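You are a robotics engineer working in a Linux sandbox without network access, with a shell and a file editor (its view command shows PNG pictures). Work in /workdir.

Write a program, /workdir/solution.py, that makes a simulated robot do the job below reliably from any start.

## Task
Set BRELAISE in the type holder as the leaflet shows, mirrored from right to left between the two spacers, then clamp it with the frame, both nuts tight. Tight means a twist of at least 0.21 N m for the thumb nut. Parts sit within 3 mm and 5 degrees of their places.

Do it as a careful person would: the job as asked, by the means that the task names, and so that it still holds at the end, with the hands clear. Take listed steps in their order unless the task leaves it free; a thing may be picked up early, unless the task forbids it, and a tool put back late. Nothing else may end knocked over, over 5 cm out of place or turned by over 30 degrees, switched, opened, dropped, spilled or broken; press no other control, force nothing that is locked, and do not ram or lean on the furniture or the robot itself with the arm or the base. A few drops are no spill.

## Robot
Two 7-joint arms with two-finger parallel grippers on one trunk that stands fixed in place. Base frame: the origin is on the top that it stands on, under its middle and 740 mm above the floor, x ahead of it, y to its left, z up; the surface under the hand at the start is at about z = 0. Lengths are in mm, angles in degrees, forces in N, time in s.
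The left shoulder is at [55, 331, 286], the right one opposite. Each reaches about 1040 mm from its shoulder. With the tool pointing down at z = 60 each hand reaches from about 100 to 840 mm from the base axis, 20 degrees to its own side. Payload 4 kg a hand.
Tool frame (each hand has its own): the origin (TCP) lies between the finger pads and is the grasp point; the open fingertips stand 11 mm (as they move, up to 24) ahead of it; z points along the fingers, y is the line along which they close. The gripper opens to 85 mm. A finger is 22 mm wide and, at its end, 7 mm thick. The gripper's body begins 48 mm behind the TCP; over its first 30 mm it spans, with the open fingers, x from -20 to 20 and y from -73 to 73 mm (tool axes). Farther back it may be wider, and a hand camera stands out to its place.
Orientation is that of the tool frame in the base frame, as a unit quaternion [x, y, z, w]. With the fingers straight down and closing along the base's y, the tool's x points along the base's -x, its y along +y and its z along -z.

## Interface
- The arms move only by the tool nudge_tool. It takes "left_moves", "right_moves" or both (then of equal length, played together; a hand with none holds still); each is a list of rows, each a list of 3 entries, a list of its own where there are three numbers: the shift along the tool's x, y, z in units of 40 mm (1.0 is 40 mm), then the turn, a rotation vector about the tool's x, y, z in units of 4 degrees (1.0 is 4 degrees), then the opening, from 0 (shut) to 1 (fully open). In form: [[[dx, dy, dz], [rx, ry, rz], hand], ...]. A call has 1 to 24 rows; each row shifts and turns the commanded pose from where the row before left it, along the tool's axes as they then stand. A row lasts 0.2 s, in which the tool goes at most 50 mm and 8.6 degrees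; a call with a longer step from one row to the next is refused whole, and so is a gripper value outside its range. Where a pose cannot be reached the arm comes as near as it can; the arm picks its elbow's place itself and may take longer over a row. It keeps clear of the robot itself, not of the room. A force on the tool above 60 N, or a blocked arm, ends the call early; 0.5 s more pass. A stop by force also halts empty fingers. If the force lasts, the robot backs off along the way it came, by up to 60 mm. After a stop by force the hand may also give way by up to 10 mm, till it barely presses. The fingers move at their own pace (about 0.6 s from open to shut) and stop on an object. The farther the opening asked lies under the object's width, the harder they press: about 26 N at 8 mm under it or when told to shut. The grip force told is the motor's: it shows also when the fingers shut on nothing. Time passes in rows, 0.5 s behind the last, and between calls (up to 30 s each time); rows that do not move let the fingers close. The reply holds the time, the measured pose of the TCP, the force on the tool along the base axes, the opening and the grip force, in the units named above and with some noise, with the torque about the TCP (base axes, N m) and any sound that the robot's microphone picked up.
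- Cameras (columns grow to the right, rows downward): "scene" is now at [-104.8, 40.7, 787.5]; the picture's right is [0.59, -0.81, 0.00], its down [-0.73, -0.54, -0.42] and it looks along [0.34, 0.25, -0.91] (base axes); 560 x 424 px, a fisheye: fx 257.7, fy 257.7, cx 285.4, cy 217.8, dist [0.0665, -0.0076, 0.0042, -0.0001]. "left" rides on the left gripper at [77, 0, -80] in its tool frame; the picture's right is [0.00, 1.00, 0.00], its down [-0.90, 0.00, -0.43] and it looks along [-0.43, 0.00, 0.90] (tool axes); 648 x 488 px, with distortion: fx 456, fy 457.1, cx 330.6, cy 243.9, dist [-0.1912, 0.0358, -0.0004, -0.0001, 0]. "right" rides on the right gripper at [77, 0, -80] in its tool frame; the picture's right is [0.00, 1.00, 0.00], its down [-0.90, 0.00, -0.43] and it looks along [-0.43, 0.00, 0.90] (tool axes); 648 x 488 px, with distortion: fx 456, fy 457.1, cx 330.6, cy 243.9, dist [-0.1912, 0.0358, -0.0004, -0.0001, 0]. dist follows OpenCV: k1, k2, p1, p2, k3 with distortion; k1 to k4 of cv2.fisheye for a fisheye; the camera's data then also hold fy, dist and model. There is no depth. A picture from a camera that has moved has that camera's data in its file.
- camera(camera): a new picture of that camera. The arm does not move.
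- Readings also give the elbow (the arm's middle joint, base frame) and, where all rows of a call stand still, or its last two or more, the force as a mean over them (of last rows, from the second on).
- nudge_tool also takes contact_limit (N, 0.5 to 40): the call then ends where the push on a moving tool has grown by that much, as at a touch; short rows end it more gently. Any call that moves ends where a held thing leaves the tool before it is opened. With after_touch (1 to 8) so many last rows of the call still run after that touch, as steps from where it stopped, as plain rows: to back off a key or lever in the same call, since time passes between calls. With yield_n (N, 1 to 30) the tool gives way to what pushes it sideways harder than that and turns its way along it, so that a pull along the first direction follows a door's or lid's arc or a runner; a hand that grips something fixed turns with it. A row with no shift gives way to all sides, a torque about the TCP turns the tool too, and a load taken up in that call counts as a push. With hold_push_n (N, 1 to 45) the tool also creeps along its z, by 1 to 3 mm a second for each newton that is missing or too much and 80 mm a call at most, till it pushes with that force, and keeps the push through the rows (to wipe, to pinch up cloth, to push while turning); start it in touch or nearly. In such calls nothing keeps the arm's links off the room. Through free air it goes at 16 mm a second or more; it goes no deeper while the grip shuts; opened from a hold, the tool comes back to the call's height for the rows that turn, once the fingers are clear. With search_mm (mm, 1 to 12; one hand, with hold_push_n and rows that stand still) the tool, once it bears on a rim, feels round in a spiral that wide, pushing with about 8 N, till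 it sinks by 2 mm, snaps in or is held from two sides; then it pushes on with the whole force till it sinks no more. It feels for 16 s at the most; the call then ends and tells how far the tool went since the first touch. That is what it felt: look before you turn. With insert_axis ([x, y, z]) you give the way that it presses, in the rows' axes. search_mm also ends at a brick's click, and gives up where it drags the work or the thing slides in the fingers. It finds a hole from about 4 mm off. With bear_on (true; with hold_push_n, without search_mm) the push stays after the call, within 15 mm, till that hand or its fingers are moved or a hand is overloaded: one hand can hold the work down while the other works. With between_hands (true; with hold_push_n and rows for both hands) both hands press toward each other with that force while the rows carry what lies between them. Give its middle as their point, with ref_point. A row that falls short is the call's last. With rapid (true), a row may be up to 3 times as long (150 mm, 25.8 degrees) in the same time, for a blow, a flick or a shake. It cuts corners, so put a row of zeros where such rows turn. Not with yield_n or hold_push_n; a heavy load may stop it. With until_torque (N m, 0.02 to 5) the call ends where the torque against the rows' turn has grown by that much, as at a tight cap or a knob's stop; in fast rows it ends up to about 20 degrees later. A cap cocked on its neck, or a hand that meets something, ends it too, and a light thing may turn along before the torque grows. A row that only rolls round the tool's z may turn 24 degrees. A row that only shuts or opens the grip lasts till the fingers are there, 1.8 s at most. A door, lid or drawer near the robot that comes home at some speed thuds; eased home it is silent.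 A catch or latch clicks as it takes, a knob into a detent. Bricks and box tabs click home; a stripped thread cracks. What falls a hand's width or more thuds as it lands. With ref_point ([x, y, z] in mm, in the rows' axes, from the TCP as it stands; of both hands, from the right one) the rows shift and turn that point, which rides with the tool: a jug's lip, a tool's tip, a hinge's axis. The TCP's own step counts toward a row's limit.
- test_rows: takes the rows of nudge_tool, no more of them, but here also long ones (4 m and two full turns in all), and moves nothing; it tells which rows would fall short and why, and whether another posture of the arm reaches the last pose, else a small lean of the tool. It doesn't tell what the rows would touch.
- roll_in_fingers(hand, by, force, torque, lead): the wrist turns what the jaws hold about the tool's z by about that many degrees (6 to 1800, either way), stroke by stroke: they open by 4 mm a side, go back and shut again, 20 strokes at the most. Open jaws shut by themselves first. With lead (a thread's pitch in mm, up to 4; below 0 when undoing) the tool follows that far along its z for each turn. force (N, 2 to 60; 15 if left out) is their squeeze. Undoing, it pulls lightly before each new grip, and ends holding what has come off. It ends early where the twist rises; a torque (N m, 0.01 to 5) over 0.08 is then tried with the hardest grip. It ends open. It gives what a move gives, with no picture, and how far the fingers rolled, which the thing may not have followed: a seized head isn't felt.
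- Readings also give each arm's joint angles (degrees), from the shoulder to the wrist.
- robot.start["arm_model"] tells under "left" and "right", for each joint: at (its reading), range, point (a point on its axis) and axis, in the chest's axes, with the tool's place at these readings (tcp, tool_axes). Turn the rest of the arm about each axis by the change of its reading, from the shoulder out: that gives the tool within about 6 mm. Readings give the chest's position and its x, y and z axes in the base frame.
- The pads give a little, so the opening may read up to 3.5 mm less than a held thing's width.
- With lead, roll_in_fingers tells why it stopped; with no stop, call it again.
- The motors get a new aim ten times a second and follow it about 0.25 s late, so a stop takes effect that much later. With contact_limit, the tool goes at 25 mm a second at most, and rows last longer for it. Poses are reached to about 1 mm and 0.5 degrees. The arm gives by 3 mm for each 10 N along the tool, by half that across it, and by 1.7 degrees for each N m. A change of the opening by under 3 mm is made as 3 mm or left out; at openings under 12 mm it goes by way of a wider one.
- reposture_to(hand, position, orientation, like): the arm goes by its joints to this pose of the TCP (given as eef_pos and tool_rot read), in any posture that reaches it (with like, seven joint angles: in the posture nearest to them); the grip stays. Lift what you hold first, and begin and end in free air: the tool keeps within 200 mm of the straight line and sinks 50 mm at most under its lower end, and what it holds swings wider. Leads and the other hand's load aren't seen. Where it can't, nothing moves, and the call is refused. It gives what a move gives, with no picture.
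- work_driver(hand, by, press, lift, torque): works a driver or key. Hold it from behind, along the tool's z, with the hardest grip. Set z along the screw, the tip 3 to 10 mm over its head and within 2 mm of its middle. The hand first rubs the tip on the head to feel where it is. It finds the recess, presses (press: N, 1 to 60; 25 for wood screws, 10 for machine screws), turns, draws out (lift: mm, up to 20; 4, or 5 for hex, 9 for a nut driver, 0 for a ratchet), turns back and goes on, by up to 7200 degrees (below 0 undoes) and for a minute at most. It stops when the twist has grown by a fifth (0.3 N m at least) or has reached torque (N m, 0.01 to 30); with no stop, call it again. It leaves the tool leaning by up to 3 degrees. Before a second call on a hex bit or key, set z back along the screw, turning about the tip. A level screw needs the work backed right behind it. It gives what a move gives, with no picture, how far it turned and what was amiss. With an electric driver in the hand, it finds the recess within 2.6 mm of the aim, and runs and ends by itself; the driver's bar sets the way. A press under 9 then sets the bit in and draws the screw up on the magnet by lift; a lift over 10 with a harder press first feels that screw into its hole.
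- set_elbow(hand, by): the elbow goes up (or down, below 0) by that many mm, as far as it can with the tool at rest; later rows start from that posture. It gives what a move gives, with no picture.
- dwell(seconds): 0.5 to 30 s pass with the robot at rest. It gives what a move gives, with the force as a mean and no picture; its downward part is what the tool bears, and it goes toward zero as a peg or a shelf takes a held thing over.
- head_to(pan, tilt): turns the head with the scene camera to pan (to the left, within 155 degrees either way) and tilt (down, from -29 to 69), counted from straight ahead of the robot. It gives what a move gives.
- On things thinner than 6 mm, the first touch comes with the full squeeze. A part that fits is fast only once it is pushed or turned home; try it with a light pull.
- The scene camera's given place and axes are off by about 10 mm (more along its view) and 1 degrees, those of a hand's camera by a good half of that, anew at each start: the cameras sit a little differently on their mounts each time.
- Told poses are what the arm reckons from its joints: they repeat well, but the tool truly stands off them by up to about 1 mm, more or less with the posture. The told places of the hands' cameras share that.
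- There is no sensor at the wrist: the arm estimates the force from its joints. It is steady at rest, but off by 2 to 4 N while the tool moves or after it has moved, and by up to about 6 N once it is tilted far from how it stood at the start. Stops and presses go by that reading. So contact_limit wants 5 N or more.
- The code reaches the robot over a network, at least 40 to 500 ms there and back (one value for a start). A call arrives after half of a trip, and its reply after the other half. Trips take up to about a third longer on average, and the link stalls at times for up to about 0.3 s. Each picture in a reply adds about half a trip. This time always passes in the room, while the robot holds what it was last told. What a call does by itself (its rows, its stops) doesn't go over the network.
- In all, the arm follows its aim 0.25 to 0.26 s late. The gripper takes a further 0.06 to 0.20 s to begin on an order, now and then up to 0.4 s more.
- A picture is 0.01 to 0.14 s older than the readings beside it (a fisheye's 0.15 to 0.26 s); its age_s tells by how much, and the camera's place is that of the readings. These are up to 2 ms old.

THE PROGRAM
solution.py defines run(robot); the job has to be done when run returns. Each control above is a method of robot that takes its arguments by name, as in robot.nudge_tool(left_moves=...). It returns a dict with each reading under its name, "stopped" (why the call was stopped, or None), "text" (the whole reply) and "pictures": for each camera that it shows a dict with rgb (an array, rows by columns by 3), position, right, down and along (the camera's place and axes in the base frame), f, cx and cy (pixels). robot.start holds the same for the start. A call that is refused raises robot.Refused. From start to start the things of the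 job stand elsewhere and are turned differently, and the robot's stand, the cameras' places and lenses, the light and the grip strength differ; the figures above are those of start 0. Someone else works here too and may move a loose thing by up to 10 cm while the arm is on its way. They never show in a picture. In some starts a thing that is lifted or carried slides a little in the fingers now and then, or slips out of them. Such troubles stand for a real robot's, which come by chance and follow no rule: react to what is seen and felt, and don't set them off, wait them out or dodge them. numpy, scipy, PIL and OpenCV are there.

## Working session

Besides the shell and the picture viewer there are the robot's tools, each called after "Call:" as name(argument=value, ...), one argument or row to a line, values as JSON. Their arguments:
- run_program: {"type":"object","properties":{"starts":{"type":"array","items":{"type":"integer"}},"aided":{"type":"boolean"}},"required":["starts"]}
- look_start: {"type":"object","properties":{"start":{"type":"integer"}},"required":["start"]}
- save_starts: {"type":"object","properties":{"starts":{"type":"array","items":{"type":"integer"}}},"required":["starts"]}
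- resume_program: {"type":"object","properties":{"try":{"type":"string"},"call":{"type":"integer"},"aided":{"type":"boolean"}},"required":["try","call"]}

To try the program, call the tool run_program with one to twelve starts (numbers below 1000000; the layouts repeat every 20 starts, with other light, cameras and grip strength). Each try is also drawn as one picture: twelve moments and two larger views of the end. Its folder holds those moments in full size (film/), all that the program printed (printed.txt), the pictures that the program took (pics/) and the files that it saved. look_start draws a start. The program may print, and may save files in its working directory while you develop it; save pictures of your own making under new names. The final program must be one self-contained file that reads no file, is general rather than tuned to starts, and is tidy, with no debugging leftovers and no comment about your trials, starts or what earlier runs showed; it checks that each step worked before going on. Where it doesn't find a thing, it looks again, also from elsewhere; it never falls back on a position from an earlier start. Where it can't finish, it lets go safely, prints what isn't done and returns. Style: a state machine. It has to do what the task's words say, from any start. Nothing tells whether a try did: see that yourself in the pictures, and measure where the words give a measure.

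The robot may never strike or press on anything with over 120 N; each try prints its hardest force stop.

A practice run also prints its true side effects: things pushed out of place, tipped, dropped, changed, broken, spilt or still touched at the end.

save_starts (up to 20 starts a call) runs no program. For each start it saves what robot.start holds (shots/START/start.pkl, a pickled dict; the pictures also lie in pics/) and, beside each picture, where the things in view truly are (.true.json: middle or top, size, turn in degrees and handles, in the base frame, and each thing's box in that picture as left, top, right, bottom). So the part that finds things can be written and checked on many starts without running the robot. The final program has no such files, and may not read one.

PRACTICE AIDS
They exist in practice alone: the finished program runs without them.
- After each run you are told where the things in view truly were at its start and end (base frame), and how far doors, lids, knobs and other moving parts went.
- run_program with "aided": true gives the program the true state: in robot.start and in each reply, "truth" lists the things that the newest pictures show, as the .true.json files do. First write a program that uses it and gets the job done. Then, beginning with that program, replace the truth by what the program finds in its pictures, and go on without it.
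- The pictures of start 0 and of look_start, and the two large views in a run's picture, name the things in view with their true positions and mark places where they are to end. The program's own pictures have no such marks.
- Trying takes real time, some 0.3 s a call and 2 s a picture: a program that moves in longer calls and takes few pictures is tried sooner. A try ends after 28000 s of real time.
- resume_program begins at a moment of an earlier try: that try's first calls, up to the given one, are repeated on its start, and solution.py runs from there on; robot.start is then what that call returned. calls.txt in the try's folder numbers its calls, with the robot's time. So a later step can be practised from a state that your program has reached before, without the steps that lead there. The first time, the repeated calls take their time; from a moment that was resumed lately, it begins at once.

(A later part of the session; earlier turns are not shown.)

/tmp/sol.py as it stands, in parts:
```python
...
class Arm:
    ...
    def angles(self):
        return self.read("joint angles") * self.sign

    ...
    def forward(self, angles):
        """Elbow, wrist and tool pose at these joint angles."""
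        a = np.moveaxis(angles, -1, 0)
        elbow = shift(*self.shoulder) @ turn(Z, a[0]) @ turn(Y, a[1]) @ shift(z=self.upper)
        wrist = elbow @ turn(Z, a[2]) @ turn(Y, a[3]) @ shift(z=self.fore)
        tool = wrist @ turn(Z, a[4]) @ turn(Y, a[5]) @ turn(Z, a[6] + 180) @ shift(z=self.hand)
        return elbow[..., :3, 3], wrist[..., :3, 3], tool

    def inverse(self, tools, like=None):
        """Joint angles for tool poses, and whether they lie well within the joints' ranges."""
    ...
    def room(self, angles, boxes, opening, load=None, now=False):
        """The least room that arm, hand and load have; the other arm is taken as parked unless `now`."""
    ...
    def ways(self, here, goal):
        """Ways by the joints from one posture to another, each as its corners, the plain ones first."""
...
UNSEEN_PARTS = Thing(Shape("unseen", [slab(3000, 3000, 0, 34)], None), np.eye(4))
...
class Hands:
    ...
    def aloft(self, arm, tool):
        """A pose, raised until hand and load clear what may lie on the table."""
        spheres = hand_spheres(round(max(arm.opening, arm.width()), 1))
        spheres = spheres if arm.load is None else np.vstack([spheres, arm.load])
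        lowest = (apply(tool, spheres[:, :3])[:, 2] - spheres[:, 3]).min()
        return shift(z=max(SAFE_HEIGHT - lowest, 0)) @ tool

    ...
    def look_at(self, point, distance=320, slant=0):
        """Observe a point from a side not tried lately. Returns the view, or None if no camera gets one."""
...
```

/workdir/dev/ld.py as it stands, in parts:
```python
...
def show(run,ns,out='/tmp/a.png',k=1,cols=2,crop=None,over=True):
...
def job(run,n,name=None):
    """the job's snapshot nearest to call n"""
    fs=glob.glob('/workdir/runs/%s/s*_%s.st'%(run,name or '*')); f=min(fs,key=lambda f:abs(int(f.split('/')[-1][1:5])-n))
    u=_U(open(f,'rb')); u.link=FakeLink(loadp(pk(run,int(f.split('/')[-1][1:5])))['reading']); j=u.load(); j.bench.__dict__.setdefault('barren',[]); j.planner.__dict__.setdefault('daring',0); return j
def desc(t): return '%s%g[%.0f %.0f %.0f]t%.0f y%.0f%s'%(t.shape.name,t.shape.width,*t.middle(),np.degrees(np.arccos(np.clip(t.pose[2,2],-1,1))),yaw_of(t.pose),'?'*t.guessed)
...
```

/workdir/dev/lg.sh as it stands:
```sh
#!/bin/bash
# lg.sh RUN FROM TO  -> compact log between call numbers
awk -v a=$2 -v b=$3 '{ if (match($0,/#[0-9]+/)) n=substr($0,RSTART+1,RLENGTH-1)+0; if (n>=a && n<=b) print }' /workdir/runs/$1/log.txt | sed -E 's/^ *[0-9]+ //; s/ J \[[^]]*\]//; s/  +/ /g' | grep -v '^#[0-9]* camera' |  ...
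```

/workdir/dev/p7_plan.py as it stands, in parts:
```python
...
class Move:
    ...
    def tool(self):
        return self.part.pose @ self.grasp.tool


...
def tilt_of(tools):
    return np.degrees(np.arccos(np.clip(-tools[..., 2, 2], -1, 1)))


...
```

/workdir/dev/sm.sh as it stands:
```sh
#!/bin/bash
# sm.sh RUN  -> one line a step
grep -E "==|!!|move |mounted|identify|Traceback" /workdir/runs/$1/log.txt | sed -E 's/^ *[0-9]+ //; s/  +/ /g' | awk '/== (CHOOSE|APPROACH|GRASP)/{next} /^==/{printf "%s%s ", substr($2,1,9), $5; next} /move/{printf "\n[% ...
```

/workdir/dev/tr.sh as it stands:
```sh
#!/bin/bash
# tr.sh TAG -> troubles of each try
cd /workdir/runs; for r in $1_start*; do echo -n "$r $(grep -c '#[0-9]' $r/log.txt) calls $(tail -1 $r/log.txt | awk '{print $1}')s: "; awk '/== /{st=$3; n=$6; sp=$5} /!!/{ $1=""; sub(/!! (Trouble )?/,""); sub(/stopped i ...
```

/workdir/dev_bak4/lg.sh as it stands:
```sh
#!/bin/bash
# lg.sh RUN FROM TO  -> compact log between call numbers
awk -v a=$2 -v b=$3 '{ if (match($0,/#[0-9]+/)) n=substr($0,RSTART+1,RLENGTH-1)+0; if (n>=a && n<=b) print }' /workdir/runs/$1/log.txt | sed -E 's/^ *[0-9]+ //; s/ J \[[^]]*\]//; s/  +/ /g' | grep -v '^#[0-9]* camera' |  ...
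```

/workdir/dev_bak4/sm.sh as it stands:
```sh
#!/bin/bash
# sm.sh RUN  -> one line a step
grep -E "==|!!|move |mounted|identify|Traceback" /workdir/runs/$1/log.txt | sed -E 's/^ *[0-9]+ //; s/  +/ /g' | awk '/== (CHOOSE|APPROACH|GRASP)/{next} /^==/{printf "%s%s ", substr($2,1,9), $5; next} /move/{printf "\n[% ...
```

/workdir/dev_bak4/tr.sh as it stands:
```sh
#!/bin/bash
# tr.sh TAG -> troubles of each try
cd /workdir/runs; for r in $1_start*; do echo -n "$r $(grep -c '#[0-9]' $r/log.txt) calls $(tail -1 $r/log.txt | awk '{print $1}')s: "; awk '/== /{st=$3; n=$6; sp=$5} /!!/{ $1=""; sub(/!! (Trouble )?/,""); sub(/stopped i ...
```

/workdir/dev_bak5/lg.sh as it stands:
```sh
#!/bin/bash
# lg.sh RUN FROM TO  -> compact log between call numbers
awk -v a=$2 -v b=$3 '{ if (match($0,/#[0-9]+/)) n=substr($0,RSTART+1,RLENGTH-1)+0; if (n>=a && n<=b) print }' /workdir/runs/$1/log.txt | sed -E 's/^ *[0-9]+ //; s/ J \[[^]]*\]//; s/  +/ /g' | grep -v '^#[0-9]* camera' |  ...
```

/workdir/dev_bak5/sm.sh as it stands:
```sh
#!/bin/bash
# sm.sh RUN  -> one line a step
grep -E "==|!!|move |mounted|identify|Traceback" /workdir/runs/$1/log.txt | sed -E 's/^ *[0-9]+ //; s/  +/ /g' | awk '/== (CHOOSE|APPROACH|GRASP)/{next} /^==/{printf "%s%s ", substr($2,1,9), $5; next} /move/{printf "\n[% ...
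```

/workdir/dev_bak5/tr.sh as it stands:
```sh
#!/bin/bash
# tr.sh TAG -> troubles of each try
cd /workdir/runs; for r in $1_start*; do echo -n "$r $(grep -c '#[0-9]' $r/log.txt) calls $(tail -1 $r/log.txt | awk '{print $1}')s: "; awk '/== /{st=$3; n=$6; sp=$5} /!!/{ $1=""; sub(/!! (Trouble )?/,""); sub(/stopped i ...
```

```bash
cd /workdir/dev; cat > /tmp/t.py <<'E'
from t_plan import *
j=job('022_start67',42,'STUDY')
h=j.hands; arm=h.arm
print(j.suspect,[desc(t) for t in j.bench.loose if t.guessed], arm.angles(), arm.aim[:3,3], tilt_of(arm.aim))
def go(tool,a=None):
    a=a or h.arm
    boxes=h.bench.boxes(extra=[UNSEEN_PARTS]); g=a.inverse(h.aloft(a,tool))[0]; here=a.inverse(a.aim,a.angles())[0]
    print('goal',g,tool[:3,3],'here',here, a.room(here,boxes,85,None,True), a.room(g,boxes,85,None,True))
    for k in np.linspace(0,1,11): print(k, a.room(here+(g-here)*k,boxes,85,None,True), a.forward(here+(g-here)*k)[2][:3,3])
    print(len(a.ways(here,g)))
    raise SystemExit
h.go=go
h.look_at(j.suspect,200,32)
E
python /tmp/t.py 2>&1 | tail -20 || true; PYTHONPATH=$PYTHONPATH:/workdir/dev python /tmp/t.py; cat t_plan.py | head -50
```

```text
Traceback (most recent call last):
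  File "/tmp/t.py", line 1, in <module>
    from t_plan import *
ModuleNotFoundError: No module named 't_plan'
import os,sys,time
os.environ['PARTS']='p0_head.py p1_geom.py p2_arm.py p3_cam.py p4_things.py p5_see.py p6_bench.py p7_plan.py p8_hands.py p9_job.py'
from ld import *
import ld
RESTS={'side':turn(Y,90),'end':turn(X,105),'down':turn(X,180),'up':np.eye(4)}
def case(seed,kinds=None,what='block'):
    rng=np.random.default_rng(seed)
    fs=sorted(glob.glob('/workdir/runs/01[5678]_*/s*_grasp.st'))
    while True:
        f=fs[rng.integers(len(fs))]; run=f.split('/')[-2]; n=int(f.split('/')[-1][1:5])
        try: j=job(run,n,'grasp')
        except Exception as e: continue
        if j.move.mounts and ((j.move.part.shape in ROW) if what=='block' else j.move.part.shape.name==what) and all(t.doubt<6 for t in j.bench.large.values() if t.shape is TYPE_TRAY): break
    b=j.bench; p=j.move.part; b.loose.remove(p); j.planner.failed=[]
    kind=rng.choice(kinds or ['side','side','end','end','down','up'])
    shape=p.shape
    if kind!='up' and shape.name in LETTERS: shape=min(UNREAD,key=lambda u:abs(u.width-shape.width))
    for _ in range(500):
        xy=p.middle()[:2]+rng.normal(0,18,2)
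        if rng.random()<.25: xy+=(b.holder.middle()[:2]-xy)*rng.random()
        z=b.floor_at((*xy,0))
        t=Thing(shape,flat(*xy,z,rng.uniform(0,360))@shape.lying(RESTS[kind]@turn(Z,180*rng.integers(2))))
        pts=apply(shift(z=.6)@t.pose,t.shape.edges[:,:3])
        if b.screens().distance(pts).min()>0.3: break
    b.loose.append(t)
    return j,t,kind,p.shape,run,n
def solve(j,t,true,verbose=False):
    b=j.bench; log=[]
    for k in range(6):
        t0=time.time()
        try: m=j.planner.best_move([t],None if b.in_the_way() else j.goal,j.hands.arm)
        except Trouble as e: return False,log+[str(e)[:20]+' %.0fs'%(time.time()-t0)]
        if not m: return False,log+['no hand %.0fs'%(time.time()-t0)]
        if m.mounts: return True,log+['M t%.0f c%.0f %.0fs'%(tilt_of(m.tool()),m.cost,time.time()-t0)]
        j.hands.arm=m.arm
        if m.part is not t and not m.mounts and m.part in b.loose:
            b.loose.remove(m.part); b.loose.append(j.planner.stage(m.arm,m.part,m.grasp,[],rests_for(m.part))[1]); log.append('NB'); continue
        b.loose.remove(t)
        ways=j.planner.mountings(j.goal) if t.shape is j.place.shape else []
        up=Thing(t.shape,shift(z=40)@t.pose)
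        plan=j.planner.stage(m.arm,up,m.grasp,ways,rests_for(up))
        if not plan: return False,log+['no stage']
        landing,t=plan
        log.append('%s w%.0f a%.0f o%.0f t%.0f>%.0f lean%.0f z%.1f ->%.0f c%.0f %.0fs'%(m.arm.name[0],m.grasp.width,m.grasp.cost,m.opening-m.grasp.width,tilt_of(m.tool()),tilt_of(landing@m.grasp.tool),np.degrees(np.arccos(np.clip(landing[2,2],-1,1))),apply(landing,t.shape.corners)[:,2].min(),np.degrees(np.arccos(np.clip(t.pose[2,2],-1,1))),m.cost,time.time()-t0))
        if t.upright(): t=Thing(true,t.pose)
        b.loose.append(t)
    return False,log+['loop']
if __name__=='__main__':
    a,z=map(int,sys.argv[1:3]); ok=0; moves=[]
    for seed in range(a,z):Traceback (most recent call last):
  File "/tmp/t.py", line 2, in <module>
    j=job('022_start67',42,'STUDY')
  File "/workdir/dev/ld.py", line 98, in job
    fs=glob.glob('/workdir/runs/%s/s*_%s.st'%(run,name or '*')); f=min(fs,key=lambda f:abs(int(f.split('/')[-1][1:5])-n))
                                                                   ~~~^^^^^^^^^^^^^^^^^^^^^^^^^^^^^^^^^^^^^^^^^^^^^^^^^^^
ValueError: min() iterable argument is empty
```

```bash
cd /workdir/dev; ls ../runs/022_start67/*.st | head -30 | xargs -n1 basename | tr '\n' ' '; cat dbg2.py; sed -i "s/job('022_start67',42,'STUDY')/job('022_start67',42)/" /tmp/t.py;  python - < /tmp/t.py
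```

```text
s0000_survey.st s0012_choose.st s0021_choose.st s0021_search.st s0023_choose.st s0023_study.st s0030_choose.st s0030_study.st s0039_choose.st s0039_recover.st s0039_study.st s0042_choose.st s0042_recover.st s0042_study.st s0045_choose.st s0045_recover.st s0045_study.st s0048_choose.st s0048_recover.st s0048_study.st s0051_choose.st s0051_recover.st s0051_study.st s0054_choose.st s0054_recover.st s0054_study.st s0057_choose.st s0057_recover.st s0057_study.st s0060_choose.st 
_JOB=[None]
_init=Job.__init__
def _i(self,robot):
    _init(self,robot); _JOB[0]=self
Job.__init__=_i
def _snap():
    j=_JOB[0]; b=j.bench
    th=lambda t:(t.shape.name,t.shape.width,t.pose,t.doubt,t.guessed)
    return dict(cams={a.name:(a.camera.told,a.camera.mount,a.camera.calibrated,a.camera.white) for a in j.hands.arms},
        held=j.hands.held and th(j.hands.held),
        bench=b and dict(table=b.table,large=[th(t) for t in b.large.values()],loose=[th(t) for t in b.loose],mounted=[th(t) for t in b.mounted],proved=b.row_proved,rough={k.name:v for k,v in b.rough.items()}))
_EXTRA=_snap
def _wrap(name):
    f=getattr(Job,name)
    def g(self):
        P('==',name.upper(),'step',self.step,'@%d'%_N[0]); _save(self,name)
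        try: r=f(self)
        except Exception as e:
            P('!!',type(e).__name__,e)
            if not isinstance(e,Trouble):
                import traceback; P(traceback.format_exc())
            raise
        if r is State.APPROACH:
            m=self.move; P('   move',m.arm.name,m.part.shape.name,m.part.middle(),'yaw %.0f'%yaw_of(m.part.pose),'mounts',m.mounts,'tilt %.0f open %.0f cost %.0f'%(tilt_of(m.tool()),m.opening,m.cost))
        return r
    setattr(Job,name,g)
for _s in State:
    if hasattr(Job,_s.name.lower()): _wrap(_s.name.lower())
_obs=Hands.observe
def _o(self,*a,**k):
    h0=self.held; H0=self.bench.holder.pose; v=_obs(self,*a,**k)
    d=untwist(inv(H0)@self.bench.holder.pose)
    P('   holder',self.bench.holder.pose[:2,3],'%.2f'%yaw_of(self.bench.holder.pose),'d',d[[0,1,5]],'LOST'*bool(self.bench.holder.doubt),'loose',''.join((t.shape.name[0] if t.upright() else '('+t.shape.name[0]+')')+'?'*t.guessed for t in self.bench.loose),'h%d'%len(self.bench.hints),
      *(('held d',untwist(inv(shift(*apply(h0.pose,[h0.shape.middle])[0]))@self.held.pose@inv(h0.pose)@shift(*apply(h0.pose,[h0.shape.middle])[0]))) if h0 and self.held else ()))
    return v
Hands.observe=_o
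_miss=Hands.miss
def _m(self,w):
    r=_miss(self,w); P('   miss',r,'aim-pose',self.arm.aim[:3,3]-self.arm.pose()[:3,3]); return r
Hands.miss=_m
_sm=Bench.see_mounted
def _s2(self,v,i):
    r=_sm(self,v,i); P('   mounted',self.mounted[i].shape.name,np.round(untwist(inv(place_of(i).pose)@self.mounted[i].pose),1) if r else 'NO'); return r
Bench.see_mounted=_s2
_cal=HandCamera.calibrate
def _c(self,shots):
    r=_cal(self,shots); P('   calib',r,untwist(inv(self.told)@self.mount),self.white); return r
HandCamera.calibrate=_c
import io as _io, base64 as _b64, zlib as _zl
_SH={(s.name,s.width):s for s in [*LETTERS.values(),SPACER,*UNREAD,HOLDER,FRAME,NUT,LEAFLET,TYPE_TRAY,CLAMP_TRAY,CLOTH_TRAY]}
class _Pk(_pk.Pickler):
    def persistent_id(s,o):
        j=_JOB[0]
        if o is j.robot: return ('robot',)
        if o is j.hands.link: return ('link',)
        if isinstance(o,Shape): return ('shape',o.name,o.width)
        if isinstance(o,State): return ('state',o.name)
        if isinstance(o,type) and globals().get(o.__name__) is o and o.__module__==Job.__module__: return ('cls',o.__name__)
def _save(job,name):
    with open('s%04d_%s.st'%(_N[0],name),'wb') as f: _Pk(f).dump(job)
def _load(robot,data):
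    link=Link(robot)
    class U(_pk.Unpickler):
        def persistent_load(s,k): return {'robot':lambda:robot,'link':lambda:link,'shape':lambda:_SH[k[1:]],'state':lambda:State[k[1]],'cls':lambda:globals()[k[1]]}[k[0]]()
    j=U(_io.BytesIO(_zl.decompress(_b64.b64decode(data)))).load(); _JOB[0]=j; return j

def _desc(t): return '%s%g [%.0f %.0f %.0f] tilt %.0f'%(t.shape.name,t.shape.width,*t.middle(),np.degrees(np.arccos(np.clip(t.pose[2,2],-1,1))))
_TRUTH=[[]]
_pic=Link.picture
def _p2(self,camera):
    r=self.call("camera",camera=camera); _TRUTH[0]=(r.get('truth') or [])+_TRUTH[0][:80]; return r["pictures"][camera]
Link.picture=_p2
_idf=identify
def identify(views,shapes,places,spread,others):
    t0=_tm.time(); r=_idf(views,shapes,places,spread,others); c=r.middle() if r else np.mean(places,0)
    tr=[q for q in _TRUTH[0] if any(w in q['name'] for w in ('block','spacer','nut')) and norm((c-q['centre'])[:2])<(12 if r else 25)][:1]
    P('   identify',len(places),np.round(np.mean(places,0)),'->',r and _desc(r),'TRUE',[(q['name'][:8],q['centre'],q['tilt']) for q in tr],'%.0fs'%(_tm.time()-t0)); return r
identify=identify
[-76.43  54.88   8.38] ['spacer14[-76 55 8]t88 y-154?'] [-28.3  15.2   2.5 134.2 -27.7  40.2 -82.8] [235.56 142.22 126.93] 18.000000000000007
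goal [-132.94   26.21   -0.    115.78   16.75   51.71   15.06] [-102.67   52.32  121.24] here [-26.33  15.26  -0.   134.07 -27.18  39.86 -83.93] 23.0 20.146174396967268
0.0 23.0 [235.56 142.22 126.93]
0.1 23.0 [207.72 120.43 124.31]
0.2 23.0 [178.87 102.47 121.9 ]
0.30000000000000004 23.0 [149.38  87.67 119.79]
0.4 23.0 [119.26  75.38 118.09]
0.5 -3.026880423837291 [ 88.17  65.13 116.87]
0.6000000000000001 -30.311352749818475 [ 55.54  56.76 116.23]
0.7000000000000001 -31.248058268495043 [ 20.69  50.46 116.27]
0.8 -80.63297571880562 [-17.05  46.88 117.06]
0.9 -46.128311230402474 [-58.14  47.04 118.69]
1.0 20.146174396967268 [-102.67   52.32  121.24]
142
```

```bash
cd /workdir/dev; cat p6_bench.py; python - <<'E'
from t_plan import *
show('022_start67',[34,39])
E
```

```text
# ---------------------------------------------------------------------------------------------
# What is known of the table
# ---------------------------------------------------------------------------------------------

TRAY_COLOURS = {TYPE_TRAY: ("blue", 7), CLAMP_TRAY: ("blue", 7), CLOTH_TRAY: ("pink", 30)}
SCENE_DOUBT = 35.0


class Bench:
    """The large things, the loose parts, and the parts already mounted on the holder."""

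    def __init__(self, table, large):
        self.table = table
        self.large = {thing.shape: Thing(thing.shape, thing.pose, SCENE_DOUBT) for thing in large}
        self.rough = {thing.shape: thing.pose for thing in large}
        self.loose = []
        self.hints = []     # points where something showed that could not be told
        self.barren = []    # points that were studied in vain
        self.mounted = []   # with their poses on the holder
        self.row_proved = False
        self.cells = np.array([(x, y, 12.0) for x, y in product(range(-150, 720, 30), range(-900, 901, 30))
                               if self.on_table((x, y), 10)])
        self.unseen = np.ones(len(self.cells), bool)

    @property
    def holder(self):
        return self.large[HOLDER]

    def on_holder(self):
        return [Thing(part.shape, self.holder.pose @ part.pose) for part in self.mounted]

    def things(self, but=(), mounted=True):
        return [thing for thing in [*self.large.values(), *self.loose, *self.on_holder() * mounted] if thing not in but]

    def in_the_way(self):
        """The loose parts that lie on top of the holder or in its channel, the leftmost first."""
        space = Boxes([(self.holder.pose @ shift(z=40), (248, 52, 40))])
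        found = [part for part in self.loose if space.distance(apply(part.pose, part.shape.edges[:, :3])).min() < 0]
        return sorted(found, key=lambda part: (inv(self.holder.pose) @ part.pose)[0, 3])

    def beside(self, part):
        """The other loose parts that lie close to this one."""
        near = Boxes(part.boxes())
        return [other for other in self.loose
                if other is not part and near.distance(apply(other.pose, other.shape.edges[:, :3])).min() < 14]

    def doubtful_beside(self, parts):
        """The trays that only the head has seen and that may stand close to one of these parts."""
        corners = np.vstack([part.corners() for part in parts])
        return [tray for tray in self.large.values() if tray.shape in TRAY_COLOURS and tray.doubt > 6
                and Boxes(tray.boxes(tray.doubt)).distance(corners).min() < 30]

    def unmount(self, missing):
        """Forget the missing ones of the mounted parts, and count those that came after them as loose again."""
        first = min(missing)
        self.loose += [part for step, part in enumerate(self.on_holder()) if step > first and step not in missing]
        del self.mounted[first:]
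        self.row_proved &= first > len(ROW)

    def boxes(self, but=(), extra=()):
        """The things as obstacles, each grown by its doubt."""
        return Boxes([box for thing in [*self.things(but), *extra] for box in thing.boxes(thing.doubt)])

    def screens(self, but=(), mounted=True):
        """The things as they hide one another."""
        return Boxes([box for thing in self.things(but, mounted) for box in thing.boxes()] or [slab(1, 1, -2, -1)])

    def on_table(self, point, margin=0.0):
        return cv2.pointPolygonTest(self.table, (float(point[0]), float(point[1])), True) > margin

    def floor_at(self, point):
        """The height of what a part would stand on at a point."""
        floors = [(HOLDER, CHANNEL_LENGTH, CHANNEL_WIDTH, CHANNEL_FLOOR), (HOLDER, 244, 46, HOLDER_TOP),
                  (HOLDER, 250, 78, 8), (TYPE_TRAY, 200, 190, TRAY_FLOOR), (CLAMP_TRAY, 270, 150, TRAY_FLOOR)]
        if len(self.mounted) > len(ROW):
            floors[:2] = [(HOLDER, CHANNEL_LENGTH, HEAD, CHANNEL_FLOOR + RELIEF),
                          (HOLDER, 244, 50, HOLDER_TOP + FRAME_THICKNESS)]
        for shape, length, width, height in floors:
            if shape in self.large:
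                x, y, _ = np.abs(apply(inv(self.large[shape].pose), [point])[0])
                if x < length / 2 and y < width / 2:
                    return height
        return 0.0

    def spots(self, room, near, but=()):
        """Well spaced points of bare table with this much room, those near the given points first."""
        points = np.array([(x, y, 20.0) for x, y in product(range(220, 600, 20), range(-500, 600, 20))
                           if self.on_table((x, y), 90)])
        points = points[self.boxes(but).distance(points, room + 1) > room]
        chosen = []
        for point in points[np.argsort(cdist(points[:, :2], np.array(near)[:, :2]).sum(1))]:
            if all(norm(point - other) > 55 for other in chosen):
                chosen.append(point)
        return chosen

    def next_hint(self, near):
        """A point to study, once the table has been seen well beyond it; else None."""
        nearest = min(norm(self.cells[self.unseen] - near, axis=1), default=np.inf)
        self.hints.sort(key=lambda hint: -norm(hint - near))
        return self.hints.pop() if self.hints and norm(self.hints[-1] - near) + 120 < nearest else None

    def next_unseen(self, near):
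        """The middle of the unseen patch of table that is nearest to a point, or None."""
        cells = self.cells[self.unseen]
        if not len(cells):
            return None
        nearest = cells[norm(cells - near, axis=1).argmin()]
        self.unseen &= norm(self.cells - nearest, axis=1) > 45
        return cells[norm(cells - nearest, axis=1) < 110].mean(0)

    def mistrust(self, parts):
        """Have these parts studied anew before anything is done with them."""
        for part in parts:
            part.guessed = True

    def forget_seen(self):
        self.unseen[:] = True
        self.hints, self.barren = [], []

    def again(self, part):
        """The same part as the newest picture shows it, if it is still in its place."""
        seen = self.overlaps(part, self.loose)
        if seen and seen.shape is part.shape and not (seen.guessed and seen.shape is FRAME):
            poses = seen.pose @ turn(Z, range(0, 360, part.shape.period))
            seen.pose = poses[norm(poses[:, :3, :3] - part.pose[:3, :3], axis=(1, 2)).argmin()]
            distance, angle = gap(seen.pose, part.pose)
            if distance < 8 and angle < 12:
                return seen
        return None

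    def update(self, view):
        """Take in a picture from a hand."""
        if LEAFLET in self.large:
            view.hide(apply(self.large[LEAFLET].pose, LEAFLET.edges[:, :3]), 8)
        self.see_holder(view)
        for shape in TRAY_COLOURS:
            if shape in self.large:
                self.see_tray(view, self.large[shape])
        self.adjust_rough()
        self.see_loose(view)
        shown = view.shows(view.project(self.cells[:, None] + ring(0, 0, 28, 8)[:, :3])).all(1)
        self.unseen &= ~(shown & (norm(self.cells - view.eye, axis=1) < FAR_SIGHT - 50))

    def see_tray(self, view, tray):
        colour, height = TRAY_COLOURS[tray.shape]
        if in_view(view, tray) < 0.2 or norm(tray.middle() - view.eye) > 550:
            return
        others = self.screens([tray])
        plain = view
        if colour == "blue":
            mirror = apply(self.holder.pose, corners_of(HOLDER.boxes[:2]))
            plain = view.only(filled(view.colours[colour] & (view.cover(mirror, 2) == 0)))
            plain.hidden |= morph(view.colours["red"], cv2.MORPH_DILATE, 19)
            plain.hide(mirror, 5)

        def fitted(thing, reach, prior):
            seen, fit = refine(plain, silhouette(view, thing) if colour == "blue" else thing, reach, prior, others)
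            return Thing(tray.shape, level(seen.pose)), fit

        if tray.doubt < 6:
            seen, fit = fitted(tray, 2.5, on_level(0.3, 0.2, 0.1, 0.02))
            if fit.matched > 0.3 or fit.shown < 30:
                tray.pose = seen.pose if fit.matched > 0.5 else tray.pose
                return
        score, rough = fit_region(view, tray.shape, colour, height, tray.middle(), 70)
        if score < 0.3:
            return
        poses = turned(rough, np.r_[-8:9, 82:99])
        where = search(plain, tray.shape, poses, 30, 2, others=others)[1]
        seen, fit = fitted(Thing(tray.shape, where), 5, on_level(4, 2, 0.1, 0.02))
        if fit.matched > 0.35 and fit.spread[:2].max() < 0.5 and in_view(view, seen) > 0.55:
            tray.pose, tray.doubt = seen.pose @ turn(Z, 180 * (seen.pose[:, X] @ tray.pose[:, X] < 0)), 1.0

    def assembly(self):
        """The holder together with its letters and frame, which still show when little else of it does."""
        marks = [placed(part.pose, part.shape.edges[part.shape.edges[:, 2] > (FACE if part.shape in ROW else 0)])
                 for part in self.mounted if part.shape is not NUT]
        boxes = [box for part in self.mounted for box in part.boxes()]
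        return replace(HOLDER, boxes=HOLDER.boxes + boxes, edges=np.vstack([HOLDER.edges, *marks]))

    def see_holder(self, view):
        """Fit the holder where it was, or else find it anew."""
        holder = self.holder
        shape = self.assembly() if self.row_proved else HOLDER
        others = self.screens([holder], mounted=not self.row_proved)
        share = in_view(view, Thing(shape, holder.pose), others) * (norm(holder.middle() - view.eye) < FAR_SIGHT)
        if not holder.doubt:
            if share < 0.15:
                return
            for reach in (0, 4):
                where = search(view, shape, turned(holder, np.linspace(-0.3, 0.3, 1 + reach) * reach), reach, 0.7,
                               others=others)[1]
                seen, fit = refine(view, Thing(shape, where), 1.5, on_level(1.5, 0.6, 0.4), others)
                if fit.matched > 0.5:
                    if fit.spread[:2].max() < 0.3:
                        holder.pose = level(seen.pose)
                    return
        score, seen = find_holder(view, view.hidden == 0)
        if score > 0.15:
            seen, fit = refine(view, Thing(shape, seen.pose), 2.0, on_level(2, 1))
            if fit.matched > 0.5 and in_view(view, seen) > 0.6:
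                holder.pose, holder.doubt = level(seen.pose), 0.0
                return
        if share > 0.4:
            holder.doubt = max(holder.doubt, 12.0)

    def adjust_rough(self):
        """Shift what only the head has seen by the head's error at the nearest thing a hand has seen."""
        known = [shape for shape in self.rough if self.large[shape].doubt < 6]
        for shape in self.rough.keys() - {HOLDER, *known} if known else ():
            near = min(known, key=lambda other: apart(self.rough[other], self.rough[shape]))
            error = self.large[near].pose[:2, 3] - self.rough[near][:2, 3]
            if norm(error) < 1.5 * SCENE_DOUBT:
                self.large[shape].pose, self.large[shape].doubt = shift(*error) @ self.rough[shape], 12.0

    def see_loose(self, view):
        """Find the loose parts in view, and forget those that are gone."""
        holder = view.cover(np.vstack([corners_of(self.holder.boxes()[1:2]), *(part.corners() for part in self.on_holder()),
                                       apply(self.holder.pose, outline(244, 46, HOLDER_TOP + RELIEF, 40, 0)[:, :3])]))
        found = [thing for thing in read_letters(view, self.floor_at)
                 if self.free_standing(thing) and not view.at(holder, view.project(apply(thing.pose, [(0, 0, RELIEF)])[0]))]
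        found += self.find_frame(view)
        for thing in self.loose:
            if thing.shape is not FRAME and not self.overlaps(thing, found):
                found += self.follow(view, thing)
        unseen = [thing for thing in self.loose
                  if not self.overlaps(thing, found) and not self.plainly_shows(view, thing)]
        solid = found + unseen + self.on_holder() + [self.holder]
        known = np.zeros_like(view.hidden)
        for thing in solid + [self.large[shape] for shape in self.large if shape is CLOTH_TRAY]:
            for box in thing.boxes(1 + thing.doubt / 2):
                view.cover(corners_of([box]), 1, known)
        screens = Boxes([box for thing in solid for box in thing.boxes()])
        for patch in odd_patches(view, known)[:8]:
            middle = view.ground(patch, 14).mean(0)
            studied = sum(norm((point - middle)[:2]) < 20 for point in self.barren)
            if self.on_table(middle) and norm(middle - view.eye) < FAR_SIGHT and studied < 2:
                thing = guess(view, patch, self.floor_at, screens)
                if thing and not self.overlaps(thing, found + unseen) and self.free_standing(thing):
                    found.append(thing)
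                elif part_like(view, patch) and all(norm(hint - middle) > 20 for hint in self.hints):
                    self.hints.append(middle)
        for thing in found:
            thing.doubt = norm(thing.middle() - view.eye) / 400
        self.loose = found + unseen
        self.hints = [hint for hint in self.hints if all(norm(hint - thing.middle()) > 18 for thing in self.loose)]

    def study(self, views, point):
        """Tell from several views what lies at a point; brass close by may be what was seen, at another height."""
        self.loose = [thing for thing in self.loose if not thing.guessed or norm((thing.middle() - point)[:2]) > 18]
        self.hints = [hint for hint in self.hints if norm((hint - point)[:2]) > 18]
        near = [(*xy, self.floor_at((*xy, 0)) + rise) for rise in (11, 20)
                for xy in point[:2] + list(product(range(-40, 41, 4), repeat=2))]
        brass = self.stray_brass(views, np.array(near))
        middle = point if brass is None else brass
        around = middle + ring(0, 0, 7, 12)[:, :3]
        brassy = np.mean([view.at(view.colours["brass"], view.project(around)) for view in views]) > 0.3
        places = [(*middle[:2], floor) for floor in sorted({self.floor_at(spot) for spot in around})]
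        if not self.add(views, UNREAD if brassy else [SPACER, NUT], places, 16):
            self.barren.append(point)

    def brass_on_holder(self, views):
        return self.stray_brass(views, apply(self.holder.pose, list(product(range(-124, 125, 4), range(-24, 25, 4), [28, 37]))))

    def search_holder(self, views, shape):
        """Look in several views for a part that has fallen on the holder."""
        places = {(x, 0, self.floor_at(apply(self.holder.pose, [(x, y, 0)])[0]))
                  for x, y in product(range(-108, 109, 36), (0, 20))}
        self.add(views, [shape], apply(self.holder.pose, sorted(places)), 24)

    def add(self, views, shapes, places, spread):
        """Take in the part that several views show near one of these places, with the known ones blanked out."""
        sure, mounted = [thing for thing in self.loose if not thing.guessed], self.on_holder()
        known, floor = sure + mounted, max(place[2] for place in places)
        for view, thing in product(views, sure + [part for part in mounted if part.corners()[:, 2].max() > floor + 1]):
            for box in thing.boxes():
                view.hide(corners_of([box]), 1)
        others = Boxes([box for thing in [self.holder, *known] for box in thing.boxes()])
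        thing = identify(views, shapes, places, spread, others)
        if not thing or self.overlaps(thing, known):
            return False
        self.loose = [other for other in self.loose if not self.overlaps(thing, [other])] + [thing]
        return True

    def stray_brass(self, views, points):
        """The one of these points where all the views show brass that belongs to no known part, or None."""
        parts = self.on_holder() + [part for part in self.loose if not part.guessed]
        bodies = [part.corners() for part in parts] + [corners_of(self.holder.boxes(2)[3:4])]
        densities = []
        for view in views:
            scale, known = view.scale(points.mean(0)), np.zeros_like(view.hidden)
            for body in bodies:
                view.cover(body, 2 * scale, known)
            brass = np.float32(view.colours["brass"] & (known == 0))
            densities.append(view.at(cv2.GaussianBlur(brass, (0, 0), 8 * scale), view.project(points)))
        density = np.mean(densities, 0) + np.min(densities, 0)
        return points[density.argmax()] if density.max() > 0.55 else None

    def plainly_shows(self, view, thing):
        margin = apply(shift(*thing.middle()), ring(0, 8, 24, 16)[:, :3])
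        return (norm(thing.middle() - view.eye) < FAR_SIGHT - 50 and view.shows(view.project(margin)).all()
                and in_view(view, thing, self.screens([thing])) > 0.7)

    def free_standing(self, thing):
        return self.on_table(thing.middle()) and not self.overlaps(thing, self.on_holder())

    @staticmethod
    def overlaps(thing, others):
        """The one among others that stands in the same place, or None."""
        return next((other for other in others if (other.shape is FRAME) == (thing.shape is FRAME)
                     and norm(other.middle() - thing.middle()) < (np.inf if thing.shape is FRAME else 11)), None)

    def follow(self, view, thing):
        """A known part, refitted, if it still shows where it was."""
        others = self.screens([thing])
        if in_view(view, thing, others) < 0.6 or norm(thing.middle() - view.eye) > FAR_SIGHT:
            return []
        where = search(view, thing.shape, turned(thing, (-3, 0, 3)), 3, 1, others=others)[1]
        seen, fit = refine(view, replace(thing, pose=where), 1.2, on_level(1.5, 4, 0.02, 0.02), others)
        if thing.shape.name in LETTERS and thing.upright():
            return [seen] if legibility(view, seen) > 0.8 else []
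        if thing.guessed:
            return [seen] if fit.matched > 0.55 and enclosed(view, seen, others) else []
        return [seen if fit.matched > 0.5 else thing] if fit.matched > 0.35 else []

    def see_mounted(self, views, index):
        """Measure a mounted part's pose on the holder. Returns whether the views show it in its place."""
        parts, axes = self.on_holder(), self.holder.pose
        shape = parts.pop(index).shape
        place = place_of(index).pose
        others = Boxes([box for other in [self.holder, *parts] for box in other.boxes()])
        if shape is NUT:
            where = search(views, shape, [axes @ shift(z=6) @ place], 8, 0.5, np.eye(3)[2:], others)[1]
            prior, limits = [0.3, 0.3, 2, 0.1, 0.1, 0.1], [2, 2, 7.5, 2, 2, 2]
            place = shift(z=5) @ place
        elif shape is FRAME:
            where, prior, limits = axes @ place, [1, 1, 2, 1, 1, 0.5], [2, 2, 1.8, 3, 0.8, 1]
        else:
            where = search(views, shape, [axes @ place], 3.5, 0.5, axes[None, :3, X], others)[1]
            prior, limits = [1, 0.4, 0.1, 0.1, 0.1, 1], [2.7, 1.5, 1, 2, 2, 4]
        seen, fit = refine(views, Thing(shape, where), 2 if shape is FRAME else 0.8, prior, others, axes)
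        if shape.name in LETTERS:
            there = max(legibility(view, refine(view, seen, 0.8, on_level(0.5, 1))[0]) for view in views) > 0.75
        else:
            there = fit.matched > 0.5 and fit.shown > 25
        if there and (np.abs(untwist(inv(axes @ place) @ seen.pose)) < limits).all():
            self.mounted[index] = Thing(shape, inv(axes) @ seen.pose)
            return True
        return False

    @property
    def frames(self):
        return [thing for thing in self.loose if thing.shape is FRAME]

    def red_pixels(self, view):
        patches = blobs(morph(view.colours["red"], cv2.MORPH_OPEN, 3), 150 * (view.focal[0] / view.eye[2]) ** 2)
        patches = [patch for patch in patches if self.on_table(view.ground(patch, 20).mean(0))]
        return np.vstack(patches)[::5] if patches else []

    def find_frame(self, view):
        """The frame, if the view shows it: a guess, unless it is where it was or lies flat on its posts or the table."""
        red, others = self.red_pixels(view), self.screens(self.frames)
        if not len(red) or len(self.mounted) > len(ROW):
            return []
        for frame in self.frames:
            cover = view.cover(frame.corners(), 3 * view.scale(frame.middle()))
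            if not frame.guessed and view.at(cover, red).mean() > 0.9:
                seen, matched = fit_frame([view], frame, on_level(1.5, 0.7, 0.05, 0.03), others, 6)
                return [seen if matched > 0.55 else frame]
        middle = np.median(view.ground(red, 20), 0)
        bottom = FRAME_REST if self.floor_at(middle) == TRAY_FLOOR else 0
        rough = fit_region(view, FRAME, "red", bottom + FRAME_THICKNESS, middle, 110)[1]
        if not rough or norm(middle - view.eye) > FAR_SIGHT:
            return []
        rough.pose = search(view, FRAME, shift(z=bottom) @ turned(rough, np.arange(-2, 2.1, 0.5)), 8, 1.3)[1]
        frame, matched = fit_frame([view], rough, on_level(3, 2, 0.05, 0.03), others, 70)
        return [frame] if matched > 0.72 and in_view(view, frame) > 0.55 else rough_frame(view, red)

    def study_frame(self, views):
        """Measure from several views how the frame lies."""
        if all(frame.guessed for frame in self.frames):
            self.loose = [thing for thing in self.loose if thing.shape is not FRAME]
            options = [leaning_frame(views, rough, self.screens())
                       for view in views for rough in rough_frame(view, self.red_pixels(view))]
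            frame, matched = max(options, key=itemgetter(1), default=(None, 0))
            self.loose += [frame] if matched > 0.5 else []
```

View /tmp/a.png

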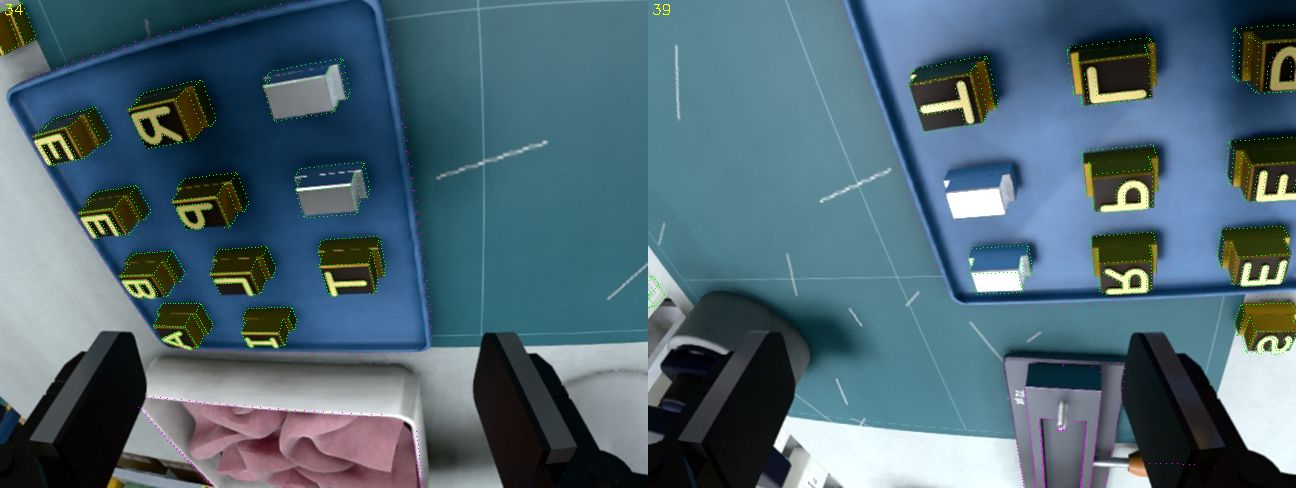

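```bash
cd /workdir/dev; ./sm.sh 022_start68 400 | head -30; ./tr.sh 022
```

```text
SURVEY@0 SEARCH@21 STUDY@23  identify 1 [178. 117. 4.] -> spacer14 [179 117 14] tilt 0 TRUE [('blank sp', [179.0, 116.0, 14.0], 0)] 3s STUDY@31  identify 1 [178. 163. 4.] -> spacer14 [179 163 14] tilt 0 TRUE [('blank sp', [179.0, 162.0, 14.0], 0)] 7s STUDY@40 !! no clear way for the right hand RECOVER@57 
[r spacer [178.87162.56,14. M t0c0] SET_BLOCK@66 CHECK@75 {spacer [-2.6 0.3 -0. -0. 0. 0.2]} 
[r B [149.3273.7,11.51] M t24c77] SET_BLOCK@82 CHECK@91 {B NO} INSPECT@92 {spacer [-0.1 0.5 -0.1 -0. 0. 0.2]} {B [ 0.2 0.4 0.1 0. -0.1 0.2]} 
[r R [278.59201.8,15.48] M t0c3] SET_BLOCK@108 CHECK@119 {R [ 0.3 0.2 -0. 0.1 -0. -0. ]} 
[r E [237.41208.17,15.44] M t0c5] SET_BLOCK@126 CHECK@135 {E [ 0.3 -0.5 0. -0. 0. 0.4]} 
[r L [246.49255.,15.49] M t0c8] SET_BLOCK@143 CHECK@153 {L [-0.2 0.3 0. 0. 0. -0.1]} 
[r A [179.8249.14,15.53] M t0c12] SET_BLOCK@161 CHECK@171 {A [-0.1 0.4 0. 0. 0. 0.1]} 
[r I [131.09253.57,11.48] M t16c51] !! the fingers missed the letter I RECOVER@177 !! no hand can take the letter I where it lies RECOVER@182 !! no hand can take the letter I where it lies RECOVER@185 !! no hand can take the letter I where it lies RECOVER@188 !! no hand can take the letter I where it lies RECOVER@191 !! no hand can take the letter I where it lies RECOVER@194 !! no hand can take th

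022_start60 681 calls 3453s: GRASP@61/1:SLIP; SET_D@118/2:SLIP; 

Not done: the letter R isn't mounted
022_start61 514 calls 2949s: GRASP@64/2:SLIP; INJ@268/10; INJ@281/10; INJ@327/10; 

022_start62 564 calls 4525s: INJ@79/2; GRASP@221/7:SLIP; 

022_start63 563 calls 3702s: INJ@161/6; INJ@295/10; INJ@311/10; INJ@323/10; 

022_start67 77 calls 510s: STUDY@39/0:no clear way for the left hand; STUDY@42/0:no clear way for the left hand; STUDY@45/0:no clear way for the left hand; STUDY@48/0:no clear way for the left hand; STUDY@51/0:no clear way for the left hand; STUDY@54/0:no clear way for the left hand; STUDY@57/0:no clear way for the left hand; STUDY@60/0:no clear way for the left hand; STUDY@63/0:no clear way for the left hand; STUDY@66/0:no clear way for the left hand; STUDY@69/0:no clear way for the left hand; STUDY@72/0:no clear way for the left hand; STUD

Not done: the spacer isn't mounted
022_start68 218 calls 995s: STUDY@40/0:no clear way for the right hand; GRASP@174/6:the fingers missed the I; CHOOS@182/6:no hand can take the I wher; CHOOS@185/6:no hand can take the I wher; CHOOS@188/6:no hand can take the I wher; CHOOS@191/6:no hand can take the I wher; CHOOS@194/6:no hand can take the I wher; CHOOS@197/6:no hand can take the I wher; CHOOS@200/6:no hand can take the I wher; CHOOS@203/6:no hand can take the I wher; CHOOS@206/6:no hand can take the I wher; CHOOS@209/6:no hand can take the I wher; CHOOS@212/6:no hand can take

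Not done: the letter I isn't mounted
022_start70 1177 calls 5270s: INJ@124/5; INJ@142/5; INJ@345/10; INJ@357/10; INJ@426/10; INJ@512/11; STUDY@1115/12:no camera gets a look there; 

Not done: the nut isn't mounted
022_start72 774 calls 6010s: SET_B@132/3:the E doesn't seat; INJ@277/8; INJ@393/10; INJ@441/10; INJ@481/10; 

022_start73 616 calls 3270s: INJ@90/2; INJ@193/4; INJ@392/10; INJ@435/10; 

022_start76 591 calls 3367s: SET_B@61/1:SLIP; INJ@265/8; INJ@276/8; INJ@340/10; INJ@505/12; 

022_start78 816 calls 4882s: GRASP@75/2:SLIP; INJ@259/10; INJ@295/10; CHOOS@382/10:no hand can take the frame where i; CHOOS@393/10:no hand can take the frame where i; CHOOS@421/10:no hand can take the frame where i; CHOOS@434/10:no hand can take the frame where i; CHOOS@493/10:no hand can take the frame where i; CHOOS@521/10:no hand can take the frame where i; CHOOS@588/10:no hand can take the frame where i; CHOOS@618/10:no hand can take the frame where i; CHOOS@667/10:no hand can take the frame where i; CHOOS@729/10:no hand can take the fram

Not done: the frame isn't mounted
022_start79 600 calls 3710s: GRASP@205/8:the fingers missed the E; INJ@272/10; INJ@312/10; 
```

```bash
cd /workdir/dev; ./lg.sh 022_start68 171 183 150; ./lg.sh 022_start68 40 58 120 | grep -v holder; python - <<'E'
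from t_plan import *
show('022_start68',[174,181])
j=job('022_start68',182,'choose'); print([desc(t) for t in j.bench.loose]); print([desc(t) for t in j.bench.large.values()])
E
```

```text
#171 t441 nudge r 4 [207.9, -91.8, 106.9] F [0.4, 0.6, 0.2] w 33.3 
== CHECK step 6 @171
 holder [207.91 -83.24] 91.57 d [-1.48 0.34 0.1 ] loose TIsPSEfn? h1
 mounted A [-0.1 0.4 0. 0. 0. 0.1]
== CHOOSE step 6 @172
 move right I [131.09 253.57 11.48] yaw -14 mounts True tilt 16 open 37 cost 51
== APPROACH step 6 @172
#173 t448 nudge r 19 [143.1, 250.7, 89.6] F [2.1, 0.0, 1.5] w 37.2 
 holder [207.91 -83.24] 91.57 d [0. 0. 0.] loose STIsPEfn? h0
== GRASP step 6 @174
#175 t452 nudge r 2 [135.6, 252.9, 67.1] F [0.8, 1.3, 2.9] w 37.2 
#176 t454 nudge r 7 {'contact_limit': 10} [127.7, 254.6, 36.4] F [1.3, -0.3, 2.7] w 37.2 
#177 t456 nudge r 1 [127.9, 254.6, 36.6] F [1.3, -0.5, 2.8] w 0.0 
!! Trouble the fingers missed the letter I
== RECOVER step 6 @177
#178 t457 nudge r 3 [127.9, 254.6, 36.6] F [1.3, -0.4, 2.8] w 0.0 
#179 t459 nudge r 3 [127.9, 254.6, 36.5] F [1.4, -0.4, 2.8] w 10.1 
#180 t460 nudge r 4 [142.8, 250.9, 90.1] F [-0.1, -0.2, 1.4] w 10.1 
#181 t463 nudge r 4 [142.6, 250.8, 89.2] F [0.5, 0.4, 1.9] w 85.1 
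 holder [207.91 -83.24] 91.57 d [0. 0. 0.] loose STIsPEfn? h0
== CHOOSE step 6 @182
!! Trouble no hand can take the letter I where it lies
== RECOVER step 6 @182
#183 t469 nudge r 3 [142.5, 250.8, 89.2] F [0.5, 0.3, 1.8] w 85.1 
 identify 1 [178. 163. 4.] -> spacer14 [179 163 14] tilt 0 TRUE [('blank sp', [179.0, 162.0, 14.0], 0)] 7s
== CHOOSE step 0 @40
== STUDY step 0 @40
#41 t140 nudge l 23 [-131.4, 53.3, 125.8] F [1.2, 1.8, 1.5] w 85.1 
#42 t142 reposture l 0 [-131.7, 52.9, 125.6] F [-0.1, 1.8, 0.0] w 85.1 
#44 t150 nudge l 24 [171.1, 202.8, 258.1] F [0.0, 0.3, -0.1] w 85.1 
#45 t156 nudge l 24 [100.7, 516.0, 301.8] F [-0.8, 0.4, -0.2] w 85.1 
#46 t160 nudge l 15 [126.5, 704.3, 300.2] F [-1.4, 0.6, 2.6] w 85.1 
#47 t166 reposture l 0 [125.6, 704.3, 299.9] F [1.9, 3.4, 1.6] w 85.1 
#48 t172 nudge r 24 [425.6, -208.2, 279.7] F [0.6, 0.4, 1.7] w 85.1 
#49 t175 nudge r 12 [374.6, -120.5, 105.5] F [0.6, 0.6, 2.9] w 85.1 
#50 t178 reposture r 0 [374.8, -120.0, 105.0] F [0.0, -0.4, 1.6] w 85.1 
#51 t180 nudge r 4 [374.7, -119.9, 104.6] F [0.0, -0.5, 1.6] w 85.1 
#53 t182 nudge r 4 [374.7, -119.9, 104.6] F [0.0, -0.5, 1.6] w 37.5 
 calib True [-0.27 1.37 -3.55 -0.28 -0.1 -0.11] [188. 204. 208.]
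#55 t188 nudge r 21 [-48.3, 98.8, 100.8] F [0.2, -1.0, 0.5] w 84.8 
#56 t191 reposture r 0 [-48.6, 98.9, 100.8] F [-0.1, -1.9, -0.5] w 84.8 
!! Trouble no clear way for the right hand
== RECOVER step 0 @57
#58 t195 nudge r 3 [-48.5, 98.7, 100.6] F [-0.1, -1.9, -0.5] w 84.8 
['S18[177 298 11]t0 y92', 'T20[178 208 15]t0 y-90', 'I12[77 247 11]t0 y162', 'spacer14[179 117 14]t0 y89', 'P18[240 163 15]t0 y-91', 'E17[275 113 15]t0 y95', 'frame0[190 -366 19]t0 y90', 'nut0[261 -296 11]t0 y0?']
['leaflet0[469 -407 113]t0 y-78', 'holder0[168 -84 22]t0 y92', 'cloth tray0[246 416 25]t0 y90', 'type tray0[239 185 6]t0 y90', 'clamp tray0[221 -365 8]t0 y-90']
```

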